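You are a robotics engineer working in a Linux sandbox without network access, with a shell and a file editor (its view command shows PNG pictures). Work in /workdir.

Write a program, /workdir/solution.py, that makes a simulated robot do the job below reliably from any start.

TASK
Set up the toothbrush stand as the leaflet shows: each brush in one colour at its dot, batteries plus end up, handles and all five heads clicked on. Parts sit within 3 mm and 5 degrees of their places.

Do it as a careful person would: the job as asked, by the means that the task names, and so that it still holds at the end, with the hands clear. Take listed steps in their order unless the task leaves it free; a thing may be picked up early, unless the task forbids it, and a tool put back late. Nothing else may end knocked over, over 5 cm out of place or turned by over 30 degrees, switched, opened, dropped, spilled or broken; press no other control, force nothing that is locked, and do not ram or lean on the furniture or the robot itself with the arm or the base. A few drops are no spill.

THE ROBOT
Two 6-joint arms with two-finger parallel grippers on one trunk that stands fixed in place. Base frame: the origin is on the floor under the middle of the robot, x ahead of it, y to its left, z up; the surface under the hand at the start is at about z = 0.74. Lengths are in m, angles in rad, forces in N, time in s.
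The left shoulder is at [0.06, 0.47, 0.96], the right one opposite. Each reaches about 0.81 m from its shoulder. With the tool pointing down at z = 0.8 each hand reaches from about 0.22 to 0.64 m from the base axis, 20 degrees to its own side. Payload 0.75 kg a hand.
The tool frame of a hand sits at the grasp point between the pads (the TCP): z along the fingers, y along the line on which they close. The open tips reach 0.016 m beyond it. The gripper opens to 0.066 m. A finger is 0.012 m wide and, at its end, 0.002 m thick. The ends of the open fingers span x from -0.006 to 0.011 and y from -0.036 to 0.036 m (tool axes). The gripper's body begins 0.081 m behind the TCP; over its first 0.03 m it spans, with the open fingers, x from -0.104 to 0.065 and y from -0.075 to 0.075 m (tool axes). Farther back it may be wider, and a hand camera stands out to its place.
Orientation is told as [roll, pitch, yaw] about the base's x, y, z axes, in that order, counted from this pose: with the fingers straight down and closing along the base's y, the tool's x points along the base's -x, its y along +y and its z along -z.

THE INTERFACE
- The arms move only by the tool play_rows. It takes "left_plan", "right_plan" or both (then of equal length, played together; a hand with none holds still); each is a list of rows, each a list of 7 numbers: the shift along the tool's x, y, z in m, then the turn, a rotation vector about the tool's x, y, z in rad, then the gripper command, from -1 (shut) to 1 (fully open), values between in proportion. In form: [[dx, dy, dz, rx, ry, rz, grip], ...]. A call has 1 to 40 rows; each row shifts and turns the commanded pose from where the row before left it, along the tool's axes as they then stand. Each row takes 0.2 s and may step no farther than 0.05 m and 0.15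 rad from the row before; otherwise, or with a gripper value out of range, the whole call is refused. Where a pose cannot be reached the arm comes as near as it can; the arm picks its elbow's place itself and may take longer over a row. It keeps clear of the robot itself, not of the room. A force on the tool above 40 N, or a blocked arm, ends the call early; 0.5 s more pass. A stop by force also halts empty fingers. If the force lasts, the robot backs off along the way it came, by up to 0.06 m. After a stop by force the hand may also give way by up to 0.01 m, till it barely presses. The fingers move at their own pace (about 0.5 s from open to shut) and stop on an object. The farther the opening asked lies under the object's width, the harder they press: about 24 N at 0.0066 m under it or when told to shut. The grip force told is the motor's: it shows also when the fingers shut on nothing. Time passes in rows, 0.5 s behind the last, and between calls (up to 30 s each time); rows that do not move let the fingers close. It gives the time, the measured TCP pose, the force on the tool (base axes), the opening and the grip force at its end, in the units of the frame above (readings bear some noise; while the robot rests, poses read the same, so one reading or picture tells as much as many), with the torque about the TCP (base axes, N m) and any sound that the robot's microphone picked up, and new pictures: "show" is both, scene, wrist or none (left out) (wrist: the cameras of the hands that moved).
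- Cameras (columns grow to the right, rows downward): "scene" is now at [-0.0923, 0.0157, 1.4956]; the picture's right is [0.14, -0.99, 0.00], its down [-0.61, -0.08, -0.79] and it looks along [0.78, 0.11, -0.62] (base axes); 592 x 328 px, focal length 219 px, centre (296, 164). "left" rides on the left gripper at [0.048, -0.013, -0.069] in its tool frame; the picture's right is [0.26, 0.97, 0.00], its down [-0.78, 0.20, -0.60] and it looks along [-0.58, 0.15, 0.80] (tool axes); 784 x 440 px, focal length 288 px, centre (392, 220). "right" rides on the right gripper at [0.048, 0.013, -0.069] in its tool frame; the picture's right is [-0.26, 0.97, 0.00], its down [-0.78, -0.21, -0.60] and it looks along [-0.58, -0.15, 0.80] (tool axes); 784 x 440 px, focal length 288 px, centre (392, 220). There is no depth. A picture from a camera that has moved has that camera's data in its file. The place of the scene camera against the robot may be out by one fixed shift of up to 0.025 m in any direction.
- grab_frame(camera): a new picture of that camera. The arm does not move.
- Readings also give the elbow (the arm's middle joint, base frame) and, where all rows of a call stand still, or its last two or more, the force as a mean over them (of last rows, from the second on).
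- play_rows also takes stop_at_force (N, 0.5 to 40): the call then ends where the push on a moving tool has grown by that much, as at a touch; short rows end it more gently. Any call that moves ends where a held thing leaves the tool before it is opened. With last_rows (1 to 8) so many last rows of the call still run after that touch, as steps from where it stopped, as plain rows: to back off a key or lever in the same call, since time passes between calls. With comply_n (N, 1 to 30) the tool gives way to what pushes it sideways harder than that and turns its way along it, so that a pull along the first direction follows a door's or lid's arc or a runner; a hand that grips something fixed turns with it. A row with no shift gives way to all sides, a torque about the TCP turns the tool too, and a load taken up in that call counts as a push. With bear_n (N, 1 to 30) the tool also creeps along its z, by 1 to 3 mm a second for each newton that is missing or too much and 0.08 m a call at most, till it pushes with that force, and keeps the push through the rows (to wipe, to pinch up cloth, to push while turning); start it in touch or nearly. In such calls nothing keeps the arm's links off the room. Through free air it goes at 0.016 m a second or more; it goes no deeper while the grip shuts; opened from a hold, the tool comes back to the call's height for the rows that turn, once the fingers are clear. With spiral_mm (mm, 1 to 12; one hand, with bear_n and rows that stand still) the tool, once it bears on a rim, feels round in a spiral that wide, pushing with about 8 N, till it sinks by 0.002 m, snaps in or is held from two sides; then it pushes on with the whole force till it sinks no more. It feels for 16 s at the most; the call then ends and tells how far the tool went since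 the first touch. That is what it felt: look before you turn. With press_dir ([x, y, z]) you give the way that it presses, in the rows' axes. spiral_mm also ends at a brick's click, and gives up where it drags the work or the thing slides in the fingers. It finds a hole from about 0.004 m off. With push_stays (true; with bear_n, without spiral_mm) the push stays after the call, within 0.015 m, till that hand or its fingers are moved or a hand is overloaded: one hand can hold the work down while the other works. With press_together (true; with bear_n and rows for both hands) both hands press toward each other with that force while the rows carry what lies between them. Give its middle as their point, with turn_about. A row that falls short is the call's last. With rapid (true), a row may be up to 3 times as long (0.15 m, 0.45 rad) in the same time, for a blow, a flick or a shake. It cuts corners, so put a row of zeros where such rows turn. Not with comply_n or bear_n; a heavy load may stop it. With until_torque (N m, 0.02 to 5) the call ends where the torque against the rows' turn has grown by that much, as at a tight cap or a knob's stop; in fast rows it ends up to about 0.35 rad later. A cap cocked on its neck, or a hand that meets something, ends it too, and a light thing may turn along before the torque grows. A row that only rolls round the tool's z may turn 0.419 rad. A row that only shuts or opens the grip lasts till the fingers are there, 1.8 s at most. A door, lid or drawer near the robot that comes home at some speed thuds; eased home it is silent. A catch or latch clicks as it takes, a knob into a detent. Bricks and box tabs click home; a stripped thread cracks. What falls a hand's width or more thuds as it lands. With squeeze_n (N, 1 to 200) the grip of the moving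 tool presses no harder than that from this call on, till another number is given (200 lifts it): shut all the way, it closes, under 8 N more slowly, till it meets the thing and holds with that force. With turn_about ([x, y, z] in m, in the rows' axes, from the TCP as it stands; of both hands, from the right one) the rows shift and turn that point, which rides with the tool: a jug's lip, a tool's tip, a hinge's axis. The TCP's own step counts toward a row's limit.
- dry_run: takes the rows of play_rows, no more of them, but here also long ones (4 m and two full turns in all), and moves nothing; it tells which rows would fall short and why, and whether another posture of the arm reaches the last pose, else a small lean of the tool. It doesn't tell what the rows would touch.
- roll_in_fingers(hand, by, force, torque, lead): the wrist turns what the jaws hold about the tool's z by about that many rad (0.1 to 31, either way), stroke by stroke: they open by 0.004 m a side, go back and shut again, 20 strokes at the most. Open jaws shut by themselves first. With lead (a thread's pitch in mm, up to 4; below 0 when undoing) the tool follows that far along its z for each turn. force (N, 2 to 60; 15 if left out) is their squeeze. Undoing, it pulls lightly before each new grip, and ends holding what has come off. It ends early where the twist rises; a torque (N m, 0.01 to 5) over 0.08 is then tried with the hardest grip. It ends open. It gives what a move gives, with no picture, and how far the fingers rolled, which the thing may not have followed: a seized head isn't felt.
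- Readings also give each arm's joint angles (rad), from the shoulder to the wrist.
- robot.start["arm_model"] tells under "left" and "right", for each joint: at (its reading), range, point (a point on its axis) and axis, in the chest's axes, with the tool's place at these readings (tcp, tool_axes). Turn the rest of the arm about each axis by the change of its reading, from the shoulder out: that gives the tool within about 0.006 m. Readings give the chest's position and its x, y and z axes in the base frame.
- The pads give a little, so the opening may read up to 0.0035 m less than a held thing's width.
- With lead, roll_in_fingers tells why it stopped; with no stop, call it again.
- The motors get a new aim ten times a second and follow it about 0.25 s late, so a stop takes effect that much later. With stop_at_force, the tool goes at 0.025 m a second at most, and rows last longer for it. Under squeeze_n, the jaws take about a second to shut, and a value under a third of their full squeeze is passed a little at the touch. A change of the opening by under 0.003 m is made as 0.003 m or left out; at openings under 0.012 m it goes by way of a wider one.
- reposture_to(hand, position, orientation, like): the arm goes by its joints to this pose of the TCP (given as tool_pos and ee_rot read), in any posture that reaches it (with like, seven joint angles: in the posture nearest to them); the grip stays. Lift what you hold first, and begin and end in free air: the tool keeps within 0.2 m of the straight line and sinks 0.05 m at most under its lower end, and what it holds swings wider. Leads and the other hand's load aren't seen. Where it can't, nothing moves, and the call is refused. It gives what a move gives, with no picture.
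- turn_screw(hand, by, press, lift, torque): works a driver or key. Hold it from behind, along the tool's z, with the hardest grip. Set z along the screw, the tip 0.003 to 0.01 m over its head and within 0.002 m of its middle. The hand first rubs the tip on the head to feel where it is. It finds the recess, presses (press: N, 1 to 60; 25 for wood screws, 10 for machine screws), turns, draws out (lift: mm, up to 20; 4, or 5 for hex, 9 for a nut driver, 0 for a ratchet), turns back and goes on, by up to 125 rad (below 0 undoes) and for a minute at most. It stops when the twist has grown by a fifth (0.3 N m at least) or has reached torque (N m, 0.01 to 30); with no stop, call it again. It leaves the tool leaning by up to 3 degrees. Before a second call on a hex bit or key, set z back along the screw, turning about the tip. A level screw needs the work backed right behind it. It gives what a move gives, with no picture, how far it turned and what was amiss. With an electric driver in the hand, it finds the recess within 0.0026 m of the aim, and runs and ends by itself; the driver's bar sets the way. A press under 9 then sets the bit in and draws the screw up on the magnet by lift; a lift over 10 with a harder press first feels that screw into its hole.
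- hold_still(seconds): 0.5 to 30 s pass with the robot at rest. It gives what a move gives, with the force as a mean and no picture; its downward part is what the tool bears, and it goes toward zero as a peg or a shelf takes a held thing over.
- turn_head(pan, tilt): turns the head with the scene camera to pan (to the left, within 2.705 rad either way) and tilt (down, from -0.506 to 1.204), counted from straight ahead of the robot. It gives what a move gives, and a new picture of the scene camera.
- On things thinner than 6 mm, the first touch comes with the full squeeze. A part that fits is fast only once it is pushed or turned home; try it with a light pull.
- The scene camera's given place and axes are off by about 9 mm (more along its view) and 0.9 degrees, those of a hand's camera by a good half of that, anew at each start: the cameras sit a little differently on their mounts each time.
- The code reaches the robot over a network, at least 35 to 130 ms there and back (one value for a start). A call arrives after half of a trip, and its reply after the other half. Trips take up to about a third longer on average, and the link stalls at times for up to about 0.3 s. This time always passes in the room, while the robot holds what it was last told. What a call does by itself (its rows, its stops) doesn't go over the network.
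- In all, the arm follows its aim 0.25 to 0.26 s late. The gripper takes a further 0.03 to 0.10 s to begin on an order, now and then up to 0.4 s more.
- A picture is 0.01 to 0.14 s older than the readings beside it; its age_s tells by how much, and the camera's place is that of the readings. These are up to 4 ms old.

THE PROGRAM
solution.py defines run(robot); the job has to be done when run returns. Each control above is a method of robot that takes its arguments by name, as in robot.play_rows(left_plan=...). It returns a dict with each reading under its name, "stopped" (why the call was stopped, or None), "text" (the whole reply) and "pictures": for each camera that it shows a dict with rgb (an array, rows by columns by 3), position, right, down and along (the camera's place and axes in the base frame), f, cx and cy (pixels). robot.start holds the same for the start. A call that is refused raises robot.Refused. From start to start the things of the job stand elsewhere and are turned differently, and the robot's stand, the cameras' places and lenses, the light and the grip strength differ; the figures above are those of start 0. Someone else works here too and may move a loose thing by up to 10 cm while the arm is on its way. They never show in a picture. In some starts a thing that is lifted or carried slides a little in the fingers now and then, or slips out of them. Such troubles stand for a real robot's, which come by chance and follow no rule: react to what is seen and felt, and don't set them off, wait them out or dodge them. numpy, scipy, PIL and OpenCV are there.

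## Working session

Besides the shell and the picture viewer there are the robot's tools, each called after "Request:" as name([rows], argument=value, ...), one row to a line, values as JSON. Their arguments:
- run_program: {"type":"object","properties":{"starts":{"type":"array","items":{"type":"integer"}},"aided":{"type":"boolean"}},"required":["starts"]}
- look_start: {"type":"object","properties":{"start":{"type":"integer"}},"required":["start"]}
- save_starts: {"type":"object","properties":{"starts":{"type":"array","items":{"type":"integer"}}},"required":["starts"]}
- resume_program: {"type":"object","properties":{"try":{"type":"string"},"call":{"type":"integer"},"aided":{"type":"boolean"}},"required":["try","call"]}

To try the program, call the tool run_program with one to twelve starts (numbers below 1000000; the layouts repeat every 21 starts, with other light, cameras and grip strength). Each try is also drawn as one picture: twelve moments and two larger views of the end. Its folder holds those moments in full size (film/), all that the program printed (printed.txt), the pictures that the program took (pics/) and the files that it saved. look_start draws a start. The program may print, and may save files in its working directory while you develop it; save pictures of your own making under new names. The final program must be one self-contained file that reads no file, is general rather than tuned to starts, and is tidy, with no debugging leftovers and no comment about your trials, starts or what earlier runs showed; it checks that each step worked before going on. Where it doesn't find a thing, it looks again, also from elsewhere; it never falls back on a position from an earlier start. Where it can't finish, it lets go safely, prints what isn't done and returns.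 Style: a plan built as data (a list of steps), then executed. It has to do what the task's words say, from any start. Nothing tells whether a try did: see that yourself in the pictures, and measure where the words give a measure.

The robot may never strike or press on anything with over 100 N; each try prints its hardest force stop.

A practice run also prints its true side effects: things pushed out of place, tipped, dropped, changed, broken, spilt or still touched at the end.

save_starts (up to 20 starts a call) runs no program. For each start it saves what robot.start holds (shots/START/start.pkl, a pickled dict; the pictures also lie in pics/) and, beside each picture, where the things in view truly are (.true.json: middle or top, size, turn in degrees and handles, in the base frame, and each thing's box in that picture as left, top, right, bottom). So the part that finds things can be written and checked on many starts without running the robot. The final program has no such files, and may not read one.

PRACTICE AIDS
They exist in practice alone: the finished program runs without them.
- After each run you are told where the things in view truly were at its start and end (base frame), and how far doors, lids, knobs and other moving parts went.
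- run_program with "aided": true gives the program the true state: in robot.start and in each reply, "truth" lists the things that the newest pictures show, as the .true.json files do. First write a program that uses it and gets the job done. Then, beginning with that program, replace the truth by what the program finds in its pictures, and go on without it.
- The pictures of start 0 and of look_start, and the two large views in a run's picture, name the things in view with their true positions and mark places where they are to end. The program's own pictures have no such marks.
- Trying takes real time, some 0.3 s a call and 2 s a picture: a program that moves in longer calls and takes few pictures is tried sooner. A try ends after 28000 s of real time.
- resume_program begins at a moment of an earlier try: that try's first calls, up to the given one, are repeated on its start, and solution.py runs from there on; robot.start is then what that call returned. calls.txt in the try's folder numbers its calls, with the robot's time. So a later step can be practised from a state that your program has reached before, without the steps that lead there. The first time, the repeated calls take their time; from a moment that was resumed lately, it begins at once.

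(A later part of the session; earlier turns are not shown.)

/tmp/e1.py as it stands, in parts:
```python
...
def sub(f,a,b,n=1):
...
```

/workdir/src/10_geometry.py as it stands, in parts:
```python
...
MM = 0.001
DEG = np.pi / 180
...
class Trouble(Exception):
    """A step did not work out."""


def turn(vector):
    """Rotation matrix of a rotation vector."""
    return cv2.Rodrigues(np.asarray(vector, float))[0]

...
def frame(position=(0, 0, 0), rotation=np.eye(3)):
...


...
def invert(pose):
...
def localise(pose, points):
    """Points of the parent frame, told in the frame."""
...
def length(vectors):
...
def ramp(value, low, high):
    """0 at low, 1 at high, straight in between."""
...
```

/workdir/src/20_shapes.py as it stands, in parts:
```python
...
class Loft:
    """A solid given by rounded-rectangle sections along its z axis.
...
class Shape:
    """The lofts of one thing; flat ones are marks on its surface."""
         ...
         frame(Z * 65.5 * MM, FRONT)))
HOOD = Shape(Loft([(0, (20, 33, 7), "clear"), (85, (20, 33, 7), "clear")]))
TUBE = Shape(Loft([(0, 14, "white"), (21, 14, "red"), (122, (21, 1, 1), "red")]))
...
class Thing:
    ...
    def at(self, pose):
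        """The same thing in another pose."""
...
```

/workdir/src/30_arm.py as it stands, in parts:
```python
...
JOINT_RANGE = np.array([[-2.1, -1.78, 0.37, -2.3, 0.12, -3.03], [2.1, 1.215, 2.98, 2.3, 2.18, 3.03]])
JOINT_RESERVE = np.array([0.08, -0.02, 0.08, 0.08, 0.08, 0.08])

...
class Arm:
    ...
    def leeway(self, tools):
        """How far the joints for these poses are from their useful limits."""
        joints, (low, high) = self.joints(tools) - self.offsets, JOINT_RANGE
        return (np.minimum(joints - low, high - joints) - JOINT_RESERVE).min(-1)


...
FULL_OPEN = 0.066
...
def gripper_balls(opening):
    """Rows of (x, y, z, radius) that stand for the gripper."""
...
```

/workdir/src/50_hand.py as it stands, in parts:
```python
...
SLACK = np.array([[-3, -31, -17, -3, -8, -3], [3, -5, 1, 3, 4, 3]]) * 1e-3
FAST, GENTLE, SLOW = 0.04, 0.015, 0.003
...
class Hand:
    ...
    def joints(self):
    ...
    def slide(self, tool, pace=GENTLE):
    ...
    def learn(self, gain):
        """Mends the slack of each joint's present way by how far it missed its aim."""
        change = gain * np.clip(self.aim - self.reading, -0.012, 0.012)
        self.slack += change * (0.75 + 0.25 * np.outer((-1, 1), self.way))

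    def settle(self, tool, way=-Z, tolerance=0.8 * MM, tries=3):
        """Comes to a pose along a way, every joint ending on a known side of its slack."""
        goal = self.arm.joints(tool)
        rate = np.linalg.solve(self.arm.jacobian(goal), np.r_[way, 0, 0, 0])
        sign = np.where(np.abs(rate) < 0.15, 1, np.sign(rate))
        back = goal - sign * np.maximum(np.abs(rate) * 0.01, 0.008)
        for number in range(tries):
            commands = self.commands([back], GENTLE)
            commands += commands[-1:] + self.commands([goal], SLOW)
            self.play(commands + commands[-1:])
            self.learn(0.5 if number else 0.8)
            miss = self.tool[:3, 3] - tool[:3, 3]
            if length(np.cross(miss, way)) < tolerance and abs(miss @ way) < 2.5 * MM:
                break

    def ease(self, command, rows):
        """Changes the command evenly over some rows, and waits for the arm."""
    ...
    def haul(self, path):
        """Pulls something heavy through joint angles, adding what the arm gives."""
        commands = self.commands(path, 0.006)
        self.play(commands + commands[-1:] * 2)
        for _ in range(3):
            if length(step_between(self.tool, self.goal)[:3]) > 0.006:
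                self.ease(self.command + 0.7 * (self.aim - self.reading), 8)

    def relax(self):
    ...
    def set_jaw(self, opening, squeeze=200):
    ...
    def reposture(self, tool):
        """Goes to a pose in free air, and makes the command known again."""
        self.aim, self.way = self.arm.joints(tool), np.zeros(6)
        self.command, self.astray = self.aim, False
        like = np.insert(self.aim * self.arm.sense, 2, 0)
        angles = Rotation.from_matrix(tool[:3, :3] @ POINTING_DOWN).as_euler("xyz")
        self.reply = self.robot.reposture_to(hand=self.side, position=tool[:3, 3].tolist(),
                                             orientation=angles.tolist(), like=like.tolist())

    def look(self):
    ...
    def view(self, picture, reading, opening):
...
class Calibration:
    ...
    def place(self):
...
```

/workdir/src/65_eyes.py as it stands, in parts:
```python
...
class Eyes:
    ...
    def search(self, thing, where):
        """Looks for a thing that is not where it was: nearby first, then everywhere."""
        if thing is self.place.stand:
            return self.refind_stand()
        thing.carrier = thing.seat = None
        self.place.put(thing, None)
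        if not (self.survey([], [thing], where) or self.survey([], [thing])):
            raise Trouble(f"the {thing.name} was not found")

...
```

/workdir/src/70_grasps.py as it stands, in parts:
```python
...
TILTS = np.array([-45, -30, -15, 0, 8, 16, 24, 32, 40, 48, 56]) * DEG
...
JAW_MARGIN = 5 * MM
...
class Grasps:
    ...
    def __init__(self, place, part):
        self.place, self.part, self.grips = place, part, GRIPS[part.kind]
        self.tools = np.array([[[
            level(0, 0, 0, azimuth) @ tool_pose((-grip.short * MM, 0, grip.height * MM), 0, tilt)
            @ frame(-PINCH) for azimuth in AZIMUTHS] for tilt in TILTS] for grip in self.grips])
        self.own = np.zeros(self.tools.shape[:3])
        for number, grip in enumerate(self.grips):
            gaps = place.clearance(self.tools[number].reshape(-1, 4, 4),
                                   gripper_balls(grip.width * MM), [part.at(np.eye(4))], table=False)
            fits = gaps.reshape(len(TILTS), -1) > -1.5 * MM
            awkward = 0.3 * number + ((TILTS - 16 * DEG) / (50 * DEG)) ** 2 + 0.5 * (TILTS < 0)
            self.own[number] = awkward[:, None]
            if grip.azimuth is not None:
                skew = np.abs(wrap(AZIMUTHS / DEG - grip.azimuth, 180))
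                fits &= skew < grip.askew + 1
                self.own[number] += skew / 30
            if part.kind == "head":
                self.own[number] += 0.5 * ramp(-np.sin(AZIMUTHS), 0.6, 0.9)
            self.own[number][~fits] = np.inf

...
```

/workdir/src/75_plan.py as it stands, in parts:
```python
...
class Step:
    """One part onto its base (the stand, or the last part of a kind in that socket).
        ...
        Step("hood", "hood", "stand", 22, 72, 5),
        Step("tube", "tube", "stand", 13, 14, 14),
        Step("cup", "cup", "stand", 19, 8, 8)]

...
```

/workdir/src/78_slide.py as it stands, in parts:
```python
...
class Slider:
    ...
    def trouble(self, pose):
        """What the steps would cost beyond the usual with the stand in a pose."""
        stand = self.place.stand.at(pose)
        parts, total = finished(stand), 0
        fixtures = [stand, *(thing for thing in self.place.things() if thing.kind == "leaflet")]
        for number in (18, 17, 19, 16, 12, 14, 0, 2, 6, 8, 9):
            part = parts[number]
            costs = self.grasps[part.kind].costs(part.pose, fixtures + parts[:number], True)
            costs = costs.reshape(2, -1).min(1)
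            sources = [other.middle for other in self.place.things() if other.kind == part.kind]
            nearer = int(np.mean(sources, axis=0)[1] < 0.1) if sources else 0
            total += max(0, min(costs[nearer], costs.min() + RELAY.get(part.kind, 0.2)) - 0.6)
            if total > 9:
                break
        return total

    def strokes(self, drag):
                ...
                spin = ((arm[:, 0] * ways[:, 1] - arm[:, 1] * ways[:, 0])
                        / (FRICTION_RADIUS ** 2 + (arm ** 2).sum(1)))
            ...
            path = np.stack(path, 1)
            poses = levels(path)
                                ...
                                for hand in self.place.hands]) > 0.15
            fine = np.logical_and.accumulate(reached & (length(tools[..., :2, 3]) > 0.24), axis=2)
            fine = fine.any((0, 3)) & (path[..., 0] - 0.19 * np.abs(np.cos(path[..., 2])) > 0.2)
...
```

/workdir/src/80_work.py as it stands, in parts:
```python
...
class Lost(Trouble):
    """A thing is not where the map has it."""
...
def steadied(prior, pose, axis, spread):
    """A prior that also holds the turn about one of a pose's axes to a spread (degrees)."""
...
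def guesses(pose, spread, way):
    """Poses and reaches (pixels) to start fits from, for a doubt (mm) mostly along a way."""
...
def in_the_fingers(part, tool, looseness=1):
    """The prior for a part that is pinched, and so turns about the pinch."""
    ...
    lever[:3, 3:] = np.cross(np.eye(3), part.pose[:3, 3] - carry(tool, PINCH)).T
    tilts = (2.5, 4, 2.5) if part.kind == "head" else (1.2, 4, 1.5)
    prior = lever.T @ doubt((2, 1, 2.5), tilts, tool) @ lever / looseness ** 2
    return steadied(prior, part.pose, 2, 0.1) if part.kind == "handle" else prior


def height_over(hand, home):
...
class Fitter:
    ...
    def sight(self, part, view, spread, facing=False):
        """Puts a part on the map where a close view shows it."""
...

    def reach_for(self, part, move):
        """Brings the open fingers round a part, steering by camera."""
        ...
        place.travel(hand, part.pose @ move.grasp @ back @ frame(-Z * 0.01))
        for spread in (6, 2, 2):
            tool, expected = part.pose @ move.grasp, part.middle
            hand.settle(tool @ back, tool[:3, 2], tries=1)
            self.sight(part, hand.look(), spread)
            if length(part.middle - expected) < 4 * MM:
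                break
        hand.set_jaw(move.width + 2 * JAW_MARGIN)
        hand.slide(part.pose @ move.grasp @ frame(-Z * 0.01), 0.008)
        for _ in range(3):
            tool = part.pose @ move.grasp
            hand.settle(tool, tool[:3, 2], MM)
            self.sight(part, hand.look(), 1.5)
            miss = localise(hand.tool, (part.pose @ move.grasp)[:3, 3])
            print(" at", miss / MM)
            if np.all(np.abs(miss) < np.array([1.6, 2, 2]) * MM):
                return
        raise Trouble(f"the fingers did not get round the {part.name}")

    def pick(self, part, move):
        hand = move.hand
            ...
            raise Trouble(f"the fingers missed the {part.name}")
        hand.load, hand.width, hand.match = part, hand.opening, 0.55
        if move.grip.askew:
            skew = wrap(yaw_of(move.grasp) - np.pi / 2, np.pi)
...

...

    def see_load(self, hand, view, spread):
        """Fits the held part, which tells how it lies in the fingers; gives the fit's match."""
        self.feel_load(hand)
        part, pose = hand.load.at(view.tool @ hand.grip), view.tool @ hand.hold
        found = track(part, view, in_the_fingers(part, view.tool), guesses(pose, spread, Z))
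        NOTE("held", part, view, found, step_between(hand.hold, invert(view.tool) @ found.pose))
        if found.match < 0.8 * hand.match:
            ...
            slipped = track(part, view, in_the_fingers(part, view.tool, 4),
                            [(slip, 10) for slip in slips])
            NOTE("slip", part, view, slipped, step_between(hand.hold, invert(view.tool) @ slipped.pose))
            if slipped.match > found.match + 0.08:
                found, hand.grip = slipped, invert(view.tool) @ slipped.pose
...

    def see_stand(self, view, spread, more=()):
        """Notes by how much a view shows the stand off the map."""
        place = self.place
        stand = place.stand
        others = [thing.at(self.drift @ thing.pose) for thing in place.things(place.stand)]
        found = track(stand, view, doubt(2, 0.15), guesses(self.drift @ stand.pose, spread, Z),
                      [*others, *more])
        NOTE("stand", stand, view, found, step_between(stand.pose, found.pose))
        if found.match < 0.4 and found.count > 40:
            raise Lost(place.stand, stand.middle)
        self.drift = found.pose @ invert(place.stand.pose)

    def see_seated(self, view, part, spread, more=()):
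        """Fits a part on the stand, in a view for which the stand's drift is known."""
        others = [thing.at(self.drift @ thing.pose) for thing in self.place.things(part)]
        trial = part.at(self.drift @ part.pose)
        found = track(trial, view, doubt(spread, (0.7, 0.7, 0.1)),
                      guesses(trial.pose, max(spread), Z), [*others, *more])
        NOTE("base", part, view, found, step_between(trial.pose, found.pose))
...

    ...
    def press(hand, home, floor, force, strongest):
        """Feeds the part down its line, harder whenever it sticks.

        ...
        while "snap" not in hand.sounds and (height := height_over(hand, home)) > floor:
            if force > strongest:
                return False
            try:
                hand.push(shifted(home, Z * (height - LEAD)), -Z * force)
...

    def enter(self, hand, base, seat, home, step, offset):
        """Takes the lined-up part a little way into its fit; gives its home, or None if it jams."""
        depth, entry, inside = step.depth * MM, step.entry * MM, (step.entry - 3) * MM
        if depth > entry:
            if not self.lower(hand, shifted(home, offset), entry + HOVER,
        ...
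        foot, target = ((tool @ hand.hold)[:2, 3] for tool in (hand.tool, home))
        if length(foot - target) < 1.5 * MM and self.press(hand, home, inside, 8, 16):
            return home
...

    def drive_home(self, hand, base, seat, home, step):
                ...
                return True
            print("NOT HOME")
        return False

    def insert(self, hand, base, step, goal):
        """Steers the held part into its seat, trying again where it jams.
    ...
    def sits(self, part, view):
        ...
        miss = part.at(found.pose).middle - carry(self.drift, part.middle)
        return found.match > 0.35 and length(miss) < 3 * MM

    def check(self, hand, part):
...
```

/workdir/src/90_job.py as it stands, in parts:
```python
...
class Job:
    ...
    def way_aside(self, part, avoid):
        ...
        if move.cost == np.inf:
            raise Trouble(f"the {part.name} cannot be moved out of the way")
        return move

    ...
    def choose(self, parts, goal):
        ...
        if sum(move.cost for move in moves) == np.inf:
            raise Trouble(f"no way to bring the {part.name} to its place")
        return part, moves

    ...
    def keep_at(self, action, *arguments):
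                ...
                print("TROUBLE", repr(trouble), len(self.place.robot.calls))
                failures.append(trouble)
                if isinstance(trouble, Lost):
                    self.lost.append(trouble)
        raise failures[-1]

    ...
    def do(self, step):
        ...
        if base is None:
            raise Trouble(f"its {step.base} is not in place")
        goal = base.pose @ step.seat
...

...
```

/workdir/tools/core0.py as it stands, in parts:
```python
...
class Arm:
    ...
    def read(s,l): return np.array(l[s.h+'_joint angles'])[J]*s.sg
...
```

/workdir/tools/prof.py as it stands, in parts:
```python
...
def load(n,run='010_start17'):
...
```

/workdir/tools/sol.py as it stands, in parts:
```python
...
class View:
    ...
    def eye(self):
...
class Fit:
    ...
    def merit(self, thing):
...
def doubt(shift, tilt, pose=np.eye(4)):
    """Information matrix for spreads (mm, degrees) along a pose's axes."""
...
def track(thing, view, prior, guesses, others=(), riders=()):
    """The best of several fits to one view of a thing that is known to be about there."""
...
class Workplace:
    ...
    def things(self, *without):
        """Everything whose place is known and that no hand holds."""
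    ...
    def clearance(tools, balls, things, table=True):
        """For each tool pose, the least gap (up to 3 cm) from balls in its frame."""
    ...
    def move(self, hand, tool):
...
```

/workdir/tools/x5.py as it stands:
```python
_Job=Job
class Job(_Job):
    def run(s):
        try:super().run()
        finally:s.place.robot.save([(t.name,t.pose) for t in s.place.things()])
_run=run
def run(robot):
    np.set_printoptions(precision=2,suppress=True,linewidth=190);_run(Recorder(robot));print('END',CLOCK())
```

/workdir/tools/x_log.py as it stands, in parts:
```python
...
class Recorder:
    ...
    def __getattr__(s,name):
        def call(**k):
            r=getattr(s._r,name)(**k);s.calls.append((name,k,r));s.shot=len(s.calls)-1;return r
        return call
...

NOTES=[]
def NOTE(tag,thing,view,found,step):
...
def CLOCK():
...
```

View /workdir/view/a.png

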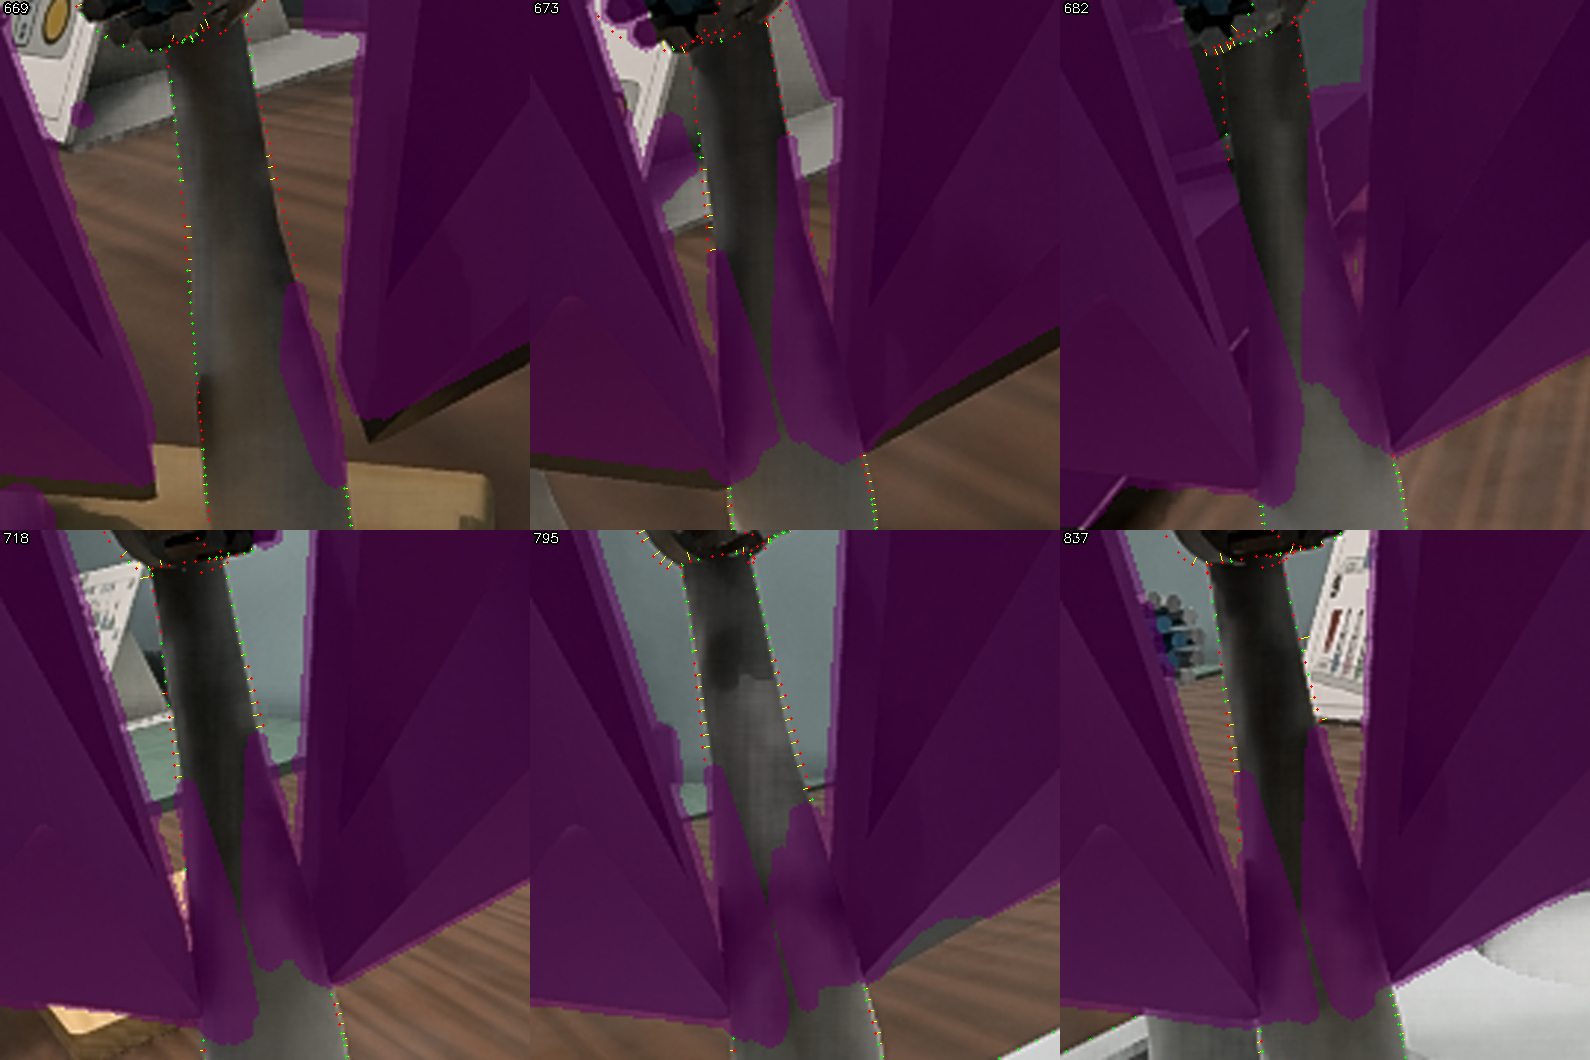

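```bash
cd /workdir; grep -E "\[(673|677|682)\]held" runs/019_start13/printed.txt; cat > /tmp/e2.py <<'EOF'
exec(open('/tmp/e1.py').read())
sub('10_geometry.py','''    """A step did not work out."""
''','''    """A step did not work out."""


class DeadEnd(Trouble):
    """A step cannot work out, however often it is tried."""
''')
sub('20_shapes.py','HOOD = Shape(Loft([(0, (20, 33, 7), "clear"), (85, (20, 33, 7), "clear")]))','''HOOD = Shape(Loft([(0, (19.8, 32.8, 9), "clear"), (83, (19.8, 32.8, 9), "clear"),
                   (84.7, (17.8, 30.8, 7), "clear")]))''')
sub('30_arm.py','''        """How far the joints for these poses are from their useful limits."""
        joints, (low, high) = self.joints(tools) - self.offsets, JOINT_RANGE
        return (np.minimum(joints - low, high - joints) - JOINT_RESERVE).min(-1)''','''        """How far these poses are from the joints' limits (rad) and from the trunk (dm)."""
        joints, (low, high) = self.joints(tools) - self.offsets, JOINT_RANGE
        palm = tools[..., 0, 3] - 0.08 * tools[..., 0, 2]
        trunk = 10 * np.maximum(palm - TRUNK_FRONT, tools[..., 2, 3] - TRUNK_TOP)
        return np.minimum((np.minimum(joints - low, high - joints) - JOINT_RESERVE).min(-1), trunk)''')
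sub('30_arm.py','''JOINT_RESERVE =''','''TRUNK_FRONT, TRUNK_TOP = 0.24, 0.85
JOINT_RESERVE =''')
sub('78_slide.py','reached & (length(tools[..., :2, 3]) > 0.24), axis=2','reached, axis=2')
sub('78_slide.py','(18, 17, 19, 16, 12, 14, 0, 2, 6, 8, 9)','(18, 17, 19, 16, 12, 14, 0, 2, 6, 8, 9, 11)')
sub('50_hand.py','''        self.slack += change * (0.75 + 0.25 * np.outer((-1, 1), self.way))''','''        slack = self.slack + change * (0.75 + 0.25 * np.outer((-1, 1), self.way))
        self.slack = np.clip(slack, SLACK - 0.03, SLACK + 0.03)''')
sub('50_hand.py','''            self.learn(0.5 if number else 0.8)
            miss = self.tool[:3, 3] - tool[:3, 3]
''','''            miss = self.tool[:3, 3] - tool[:3, 3]
            if length(miss) > 0.025:
                raise Trouble(f"the {self.side} hand did not get to where it was sent")
            self.learn(0.5 if number else 0.8)
''')
sub('50_hand.py','''        self.command, self.astray = self.aim, False
''','''        if self.astray:
            self.slack = SLACK.copy()
        self.command, self.astray = self.aim, False
''')
sub('70_grasps.py','''            if part.kind == "head":
''','''            if part.kind == "ring":
                self.own[number] += 1.5 * ramp(TILTS, 30 * DEG, 50 * DEG)[:, None]
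            if part.kind == "head":
''')
sub('75_plan.py','Step("tube", "tube", "stand", 13, 14, 14)','Step("tube", "tube", "stand", 16, 11, 11)')
sub('75_plan.py','Step("cup", "cup", "stand", 19, 8, 8)','Step("cup", "cup", "stand", 20, 7, 7)')
sub('80_work.py','''    tilts = (2.5, 4, 2.5) if part.kind == "head" else (1.2, 4, 1.5)
    prior = lever.T @ doubt((2, 1, 2.5), tilts, tool) @ lever / looseness ** 2
    return steadied(prior, part.pose, 2, 0.1) if part.kind == "handle" else prior''','''    tilts = (2.5, 4, 2.5) if part.kind == "head" else (1.2, 4, 1.5)
    prior = lever.T @ doubt((2, 1, 2.5), tilts, tool) @ lever / looseness ** 2
    return steadied(prior, part.pose, 2, 0.1) if part.kind in ("handle", "head") else prior''')
sub('80_work.py','''        for spread in (6, 2, 2):
            tool, expected = part.pose @ move.grasp, part.middle
            hand.settle(tool @ back, tool[:3, 2], tries=1)
            self.sight(part, hand.look(), spread)
            if length(part.middle - expected) < 4 * MM:
                break
        hand.set_jaw(move.width + 2 * JAW_MARGIN)
        hand.slide(part.pose @ move.grasp @ frame(-Z * 0.01), 0.008)
        for _ in range(3):
            tool = part.pose @ move.grasp
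            hand.settle(tool, tool[:3, 2], MM)
            self.sight(part, hand.look(), 1.5)
            miss = localise(hand.tool, (part.pose @ move.grasp)[:3, 3])
            print(" at", miss / MM)
            if np.all(np.abs(miss) < np.array([1.6, 2, 2]) * MM):
                return
''','''        for spread in (6, 2, 2):
            tool, expected = part.pose @ move.grasp, part.middle
            hand.settle(tool @ back, tool[:3, 2], 1.5 * MM, tries=2)
            self.sight(part, hand.look(), spread)
            if length(part.middle - expected) < 4 * MM:
                break
        tool = part.pose @ move.grasp
        hand.set_jaw(self.roomy(move.width, tool, part))
        hand.slide(tool @ frame(-Z * 0.008), 0.008)
        hand.learn(0.7)
        for tolerance in (1.6, 2, 2.5, 3):
            hand.slide(part.pose @ move.grasp, SLOW)
            hand.learn(0.7)
            self.sight(part, hand.look(), 1.5)
            miss = localise(hand.tool, (part.pose @ move.grasp)[:3, 3])
            print(" at", miss / MM)
            if np.all(np.abs(miss) < np.array([1, 1.25, 1]) * tolerance * MM):
                return
''')
sub('80_work.py','''    def reach_for(self, part, move):''','''    def roomy(self, width, tool, part):
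        """The jaws' opening for going round a part: wide, as far as its neighbours allow."""
        tools = np.array([tool @ frame(-Z * back) for back in (0, 0.015, 0.03)])
        openings = np.minimum(width + 2 * JAW_MARGIN + np.array([8, 4, 0]) * MM, FULL_OPEN)
        return next((opening for opening in openings if self.place.clearance(
            tools, gripper_balls(opening), self.place.things(part)).min() > 5 * MM), openings[-1])

    def reach_for(self, part, move):''')
sub('80_work.py','''        part, pose = hand.load.at(view.tool @ hand.grip), view.tool @ hand.hold
        found = track(part, view, in_the_fingers(part, view.tool), guesses(pose, spread, Z))''','''        part, pose = hand.load.at(view.tool @ hand.grip), view.tool @ hand.hold
        others = self.around()
        found = track(part, view, in_the_fingers(part, view.tool), guesses(pose, spread, Z), others)''')
sub('80_work.py','''                            [(slip, 10) for slip in slips])''','''                            [(slip, 10) for slip in slips], others)''')
sub('80_work.py','''            if slipped.match > found.match + 0.08:''','''            if slipped.match > max(found.match + 0.12, 0.7 * hand.match) and slipped.count > 0.6 * found.count:''')
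sub('80_work.py','''    def see_load(self''','''    def around(self, *without):
        """The things on the map, as the last view of the stand puts them."""
        return [thing.at(self.drift @ thing.pose) for thing in self.place.things(*without)]

    def see_load(self''')
sub('80_work.py','''        place = self.place
        stand = place.stand
        others = [thing.at(self.drift @ thing.pose) for thing in place.things(place.stand)]
        found = track(stand, view, doubt(2, 0.15), guesses(self.drift @ stand.pose, spread, Z),
                      [*others, *more])''','''        stand = self.place.stand
        found = track(stand, view, doubt(2, 0.15), guesses(self.drift @ stand.pose, spread, Z),
                      [*self.around(stand), *more])''')
sub('80_work.py','''            raise Lost(place.stand, stand.middle)
        self.drift = found.pose @ invert(place.stand.pose)''','''            raise Lost(stand, stand.middle)
        self.drift = found.pose @ invert(stand.pose)''')
sub('80_work.py','''        others = [thing.at(self.drift @ thing.pose) for thing in self.place.things(part)]
        trial =''','''        trial =''')
sub('80_work.py','guesses(trial.pose, max(spread), Z), [*others, *more])','guesses(trial.pose, max(spread), Z), [*self.around(part), *more])')
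sub('80_work.py','''        hand.load, hand.width, hand.match = part, hand.opening, 0.55
''','''        hand.load, hand.width, hand.match, self.drift = part, hand.opening, 0.55, np.eye(4)
''')
sub('80_work.py','''            if force > strongest:
                return False
''','''            if force > strongest or length((hand.tool - home)[:2, 3]) > 8 * MM:
                return False
''')
sub('80_work.py','''        depth, entry, inside = step.depth * MM, step.entry * MM, (step.entry - 3) * MM
''','''        depth, entry = step.depth * MM, step.entry * MM
        inside = entry - max(3 * MM, entry / 6)
''')
sub('80_work.py','''self.press(hand, home, inside, 8, 16):''','''self.press(hand, home, inside, 4, 16 if step.clicks else 8):''')
sub('80_work.py','''        for _ in range(3):
            if step.clicks:
                self.press(hand, home, -0.012, 4, 32)
            elif self.press(hand, home, 2 * MM, 0, 20):''','''        for strongest in (8, 12, 20):
            if step.clicks:
                self.press(hand, home, -0.012, 4, 32)
            elif self.press(hand, home, 2 * MM, 0, strongest):''')
sub('80_work.py','''            print("NOT HOME")
''','''            print("NOT HOME")
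            if height_over(hand, home) > max(0.7 * step.entry * MM, 8 * MM):
                break
''')
sub('80_work.py','''        return found.match > 0.35 and length(miss) < 3 * MM
''','''        print(" sits", part.name, round(found.match, 2), round(found.merit(part), 2), miss / MM)
        return found.merit(part) > 0.35 and length(miss) < 3 * MM
''')
sub('90_job.py','''                failures.append(trouble)
''','''                failures.append(trouble)
                if isinstance(trouble, DeadEnd):
                    break
''')
sub('90_job.py','raise Trouble(f"its {step.base} is not in place")','raise DeadEnd(f"its {step.base} is not in place")')
sub('65_eyes.py','''            raise Trouble(f"the {thing.name} was not found")''','''            raise DeadEnd(f"the {thing.name} was not found")''')
sub('90_job.py','''            raise Trouble(f"no way to bring''','''            raise DeadEnd(f"no way to bring''')
sub('90_job.py','''            raise Trouble(f"the {part.name} cannot be moved''','''            raise DeadEnd(f"the {part.name} cannot be moved''')
EOF
python /tmp/e2.py
python - <<'EOF'
s=open('/workdir/tools/x_log.py').read()
s=s.replace("""r=getattr(s._r,name)(**k);s.calls.append((name,k,r));s.shot=len(s.calls)-1;return r""","""if len(s.calls)>CAP:raise KeyboardInterrupt
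            r=getattr(s._r,name)(**k);q=dict(r,pictures={c:{a:b for a,b in p.items() if a!='rgb'} for c,p in (r.get('pictures') or {}).items()});s.calls.append((name,k,q));s.shot=len(s.calls)-1;return r""").replace("NOTES=[]","NOTES=[];CAP=1500")
open('/workdir/tools/x_log.py','w').write(s)
s=open('/workdir/tools/x5.py').read()
s=s.replace("""linewidth=190);_run(Recorder(robot));print('END',CLOCK())""","""linewidth=190)
    try:_run(Recorder(robot))
    except KeyboardInterrupt:print('CAPPED')
    print('END',CLOCK())""")
open('/workdir/tools/x5.py','w').write(s)
EOF
python build.py tools/x_log.py tools/x5.py; nproc; cd tools; cat t18.py | head -40; (for s in "0 2" "11 14" "15 19" "4 9"; do python t18.py $s > /tmp/t18_${s// /_}.txt 2>&1 & done; wait); cut -c1-420 /tmp/t18_{0_2,11_14,15_19,4_9}.txt
```

```text
  [673]held head m0.52/0.54 n147 [ 0.8 -0.1 -0.4] [1.3 1.5 2.7]
  [677]held head m0.60/0.61 n120 [ 0.  -0.1 -0.1] [-0.9 -0.1 -1.9]
  [682]held head m0.56/0.57 n121 [-0.1 -0.   0.1] [-0.  -0.3 -0.2]
2484 lines
2
from dbg import *
import sys
for s in map(int,sys.argv[1:]):
    w=world(s);t0=time.time();job=Job(Stub(s));job.place=job.eyes.place=w
    job.eyes.table_top=np.array([[.2,-.7],[.9,-.7],[.9,.8],[.2,.8]],np.float32)
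    for p in w.parts:
        if p.pose is None:
            b=w.peg_board if p.kind=='ring' else None
            if b:p.pose=b.pose@RING_POSTS[COLOURS[::-1].index(p.colour)]
    w.leaflet.pose=level(.78,w.stand.pose[1,3]*.5,TABLE,-np.pi/2)
    d=Slider(w).plan();out=[f"{s} yaw {yaw_of(w.stand.pose)/DEG:.0f} drag{len(d.strokes)} to {d.end/[1,1,DEG]} swept {[t.name for t in d.swept]} {time.time()-t0:.0f}s"]
    def carry_out(part,move):part.pose=move.goal;out.append('aside '+part.name+' '+describe(move))
    job.carry_out=carry_out
    try:
        for p in d.swept:carry_out(p,job.way_aside(p,[w.stand.at(q) for _,P in d.strokes for q in P]))
    except Trouble as t:out.append(str(t))
    w.stand.pose=levels(d.end);line=[]
    for st,fin in zip(PLAN,finished(w.stand)):
        P=[p for p in w.parts if p.kind==st.kind and not p.seated and (p.colour not in COLOURS or p.colour==st.socket) and p.pose is not None]
        if not P:line.append(st.kind+':unknown');continue
        try:
            while True:
                part,m=job.choose(P,fin.pose)
                if part in P:break
                carry_out(part,m[0])
        except Trouble as t:line.append(st.kind+' FAIL '+str(t));part=P[0];m=[]
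        if len(m)>1 or (m and m[0].cost>2.5):line.append(f"{st.kind}/{st.socket}:"+'+'.join(describe(x) for x in m))
        part.pose,part.carrier=fin.pose,w.stand
    print(*out,'\n    ',*line,f'{time.time()-t0:.0f}s',flush=True)
0 yaw -89 drag0 to [  0.58  -0.06 -89.  ] swept [] 85s 
     case/green:L16@180w26=0.0+R24@41w26=0.9 battery/green:L56@-39w14=3.2 handle/green:L24@90w24=0.4+R24@41w24=0.1 ring/blue:R48@31w22=3.9 tube/tube:R8@-80w28=0.9+L32@-89w8=0.3 122s
2 yaw -91 drag0 to [  0.53   0.24 -91.  ] swept [] 147s 
     case:unknown ring/blue:R0@-0w22=2.1+L0@79w22=2.0 head/green:L40@-61w8=3.4 head/hood:R16@150w12=0.0+L16@49w12=0.2 head/hood:R16@120w12=0.0+L24@-1w12=0.7 tube/tube:L32@-171w28=2.7 192s
11 yaw -128 drag0 to [   0.41   -0.01 -128.  ] swept [] 18s 
     battery/green:L32@2w14=3.4 tube/tube:R24@70w28=1.8+L0@-128w8=0.3 69s
14 yaw -93 drag0 to [  0.53   0.04 -93.  ] swept [] 20s 
     ring/blue:R0@-10w22=2.1+L8@-33w22=2.1 ring/pink:R56@27w22=4.6 head/blue:R8@160w12=0.2+L16@-13w12=0.5 110s
15 yaw 119 drag0 to [  0.41   0.13 119.  ] swept [] 180s 
     head/green:R40@69w10=3.3 head/hood:R16@150w12=0.0+L16@-91w12=0.0 head/hood:R16@120w12=0.0+L24@-151w12=0.7 hood/hood:R16@90w40=0.2+L48@29w40=1.0 tube/tube:R24@90w28=0.7+R32@89w28=0.8 243s
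19 yaw -89 drag0 to [  0.48   0.11 -89.  ] swept [] 102s 
     ring/blue:R0@-0w22=2.1+L0@-149w22=2.0 ring/pink:R16@120w22=2.4+L0@-149w22=2.0 head/blue:R16@150w12=0.0+L16@101w12=0.2 145s
4 yaw -174 drag1 to [   0.39    0.1  -163.82] swept [] 176s 
     tube/tube:R8@-0w8=0.6+L0@-164w8=1.0 224s
9 yaw -146 drag1 to [   0.37    0.07 -149.73] swept [] 129s 
     ring/blue:R40@50w22=2.6 tube/tube:R16@-0w8=0.0+L16@-150w8=0.1 cup/cup:R56@110w56=2.5 154s
```

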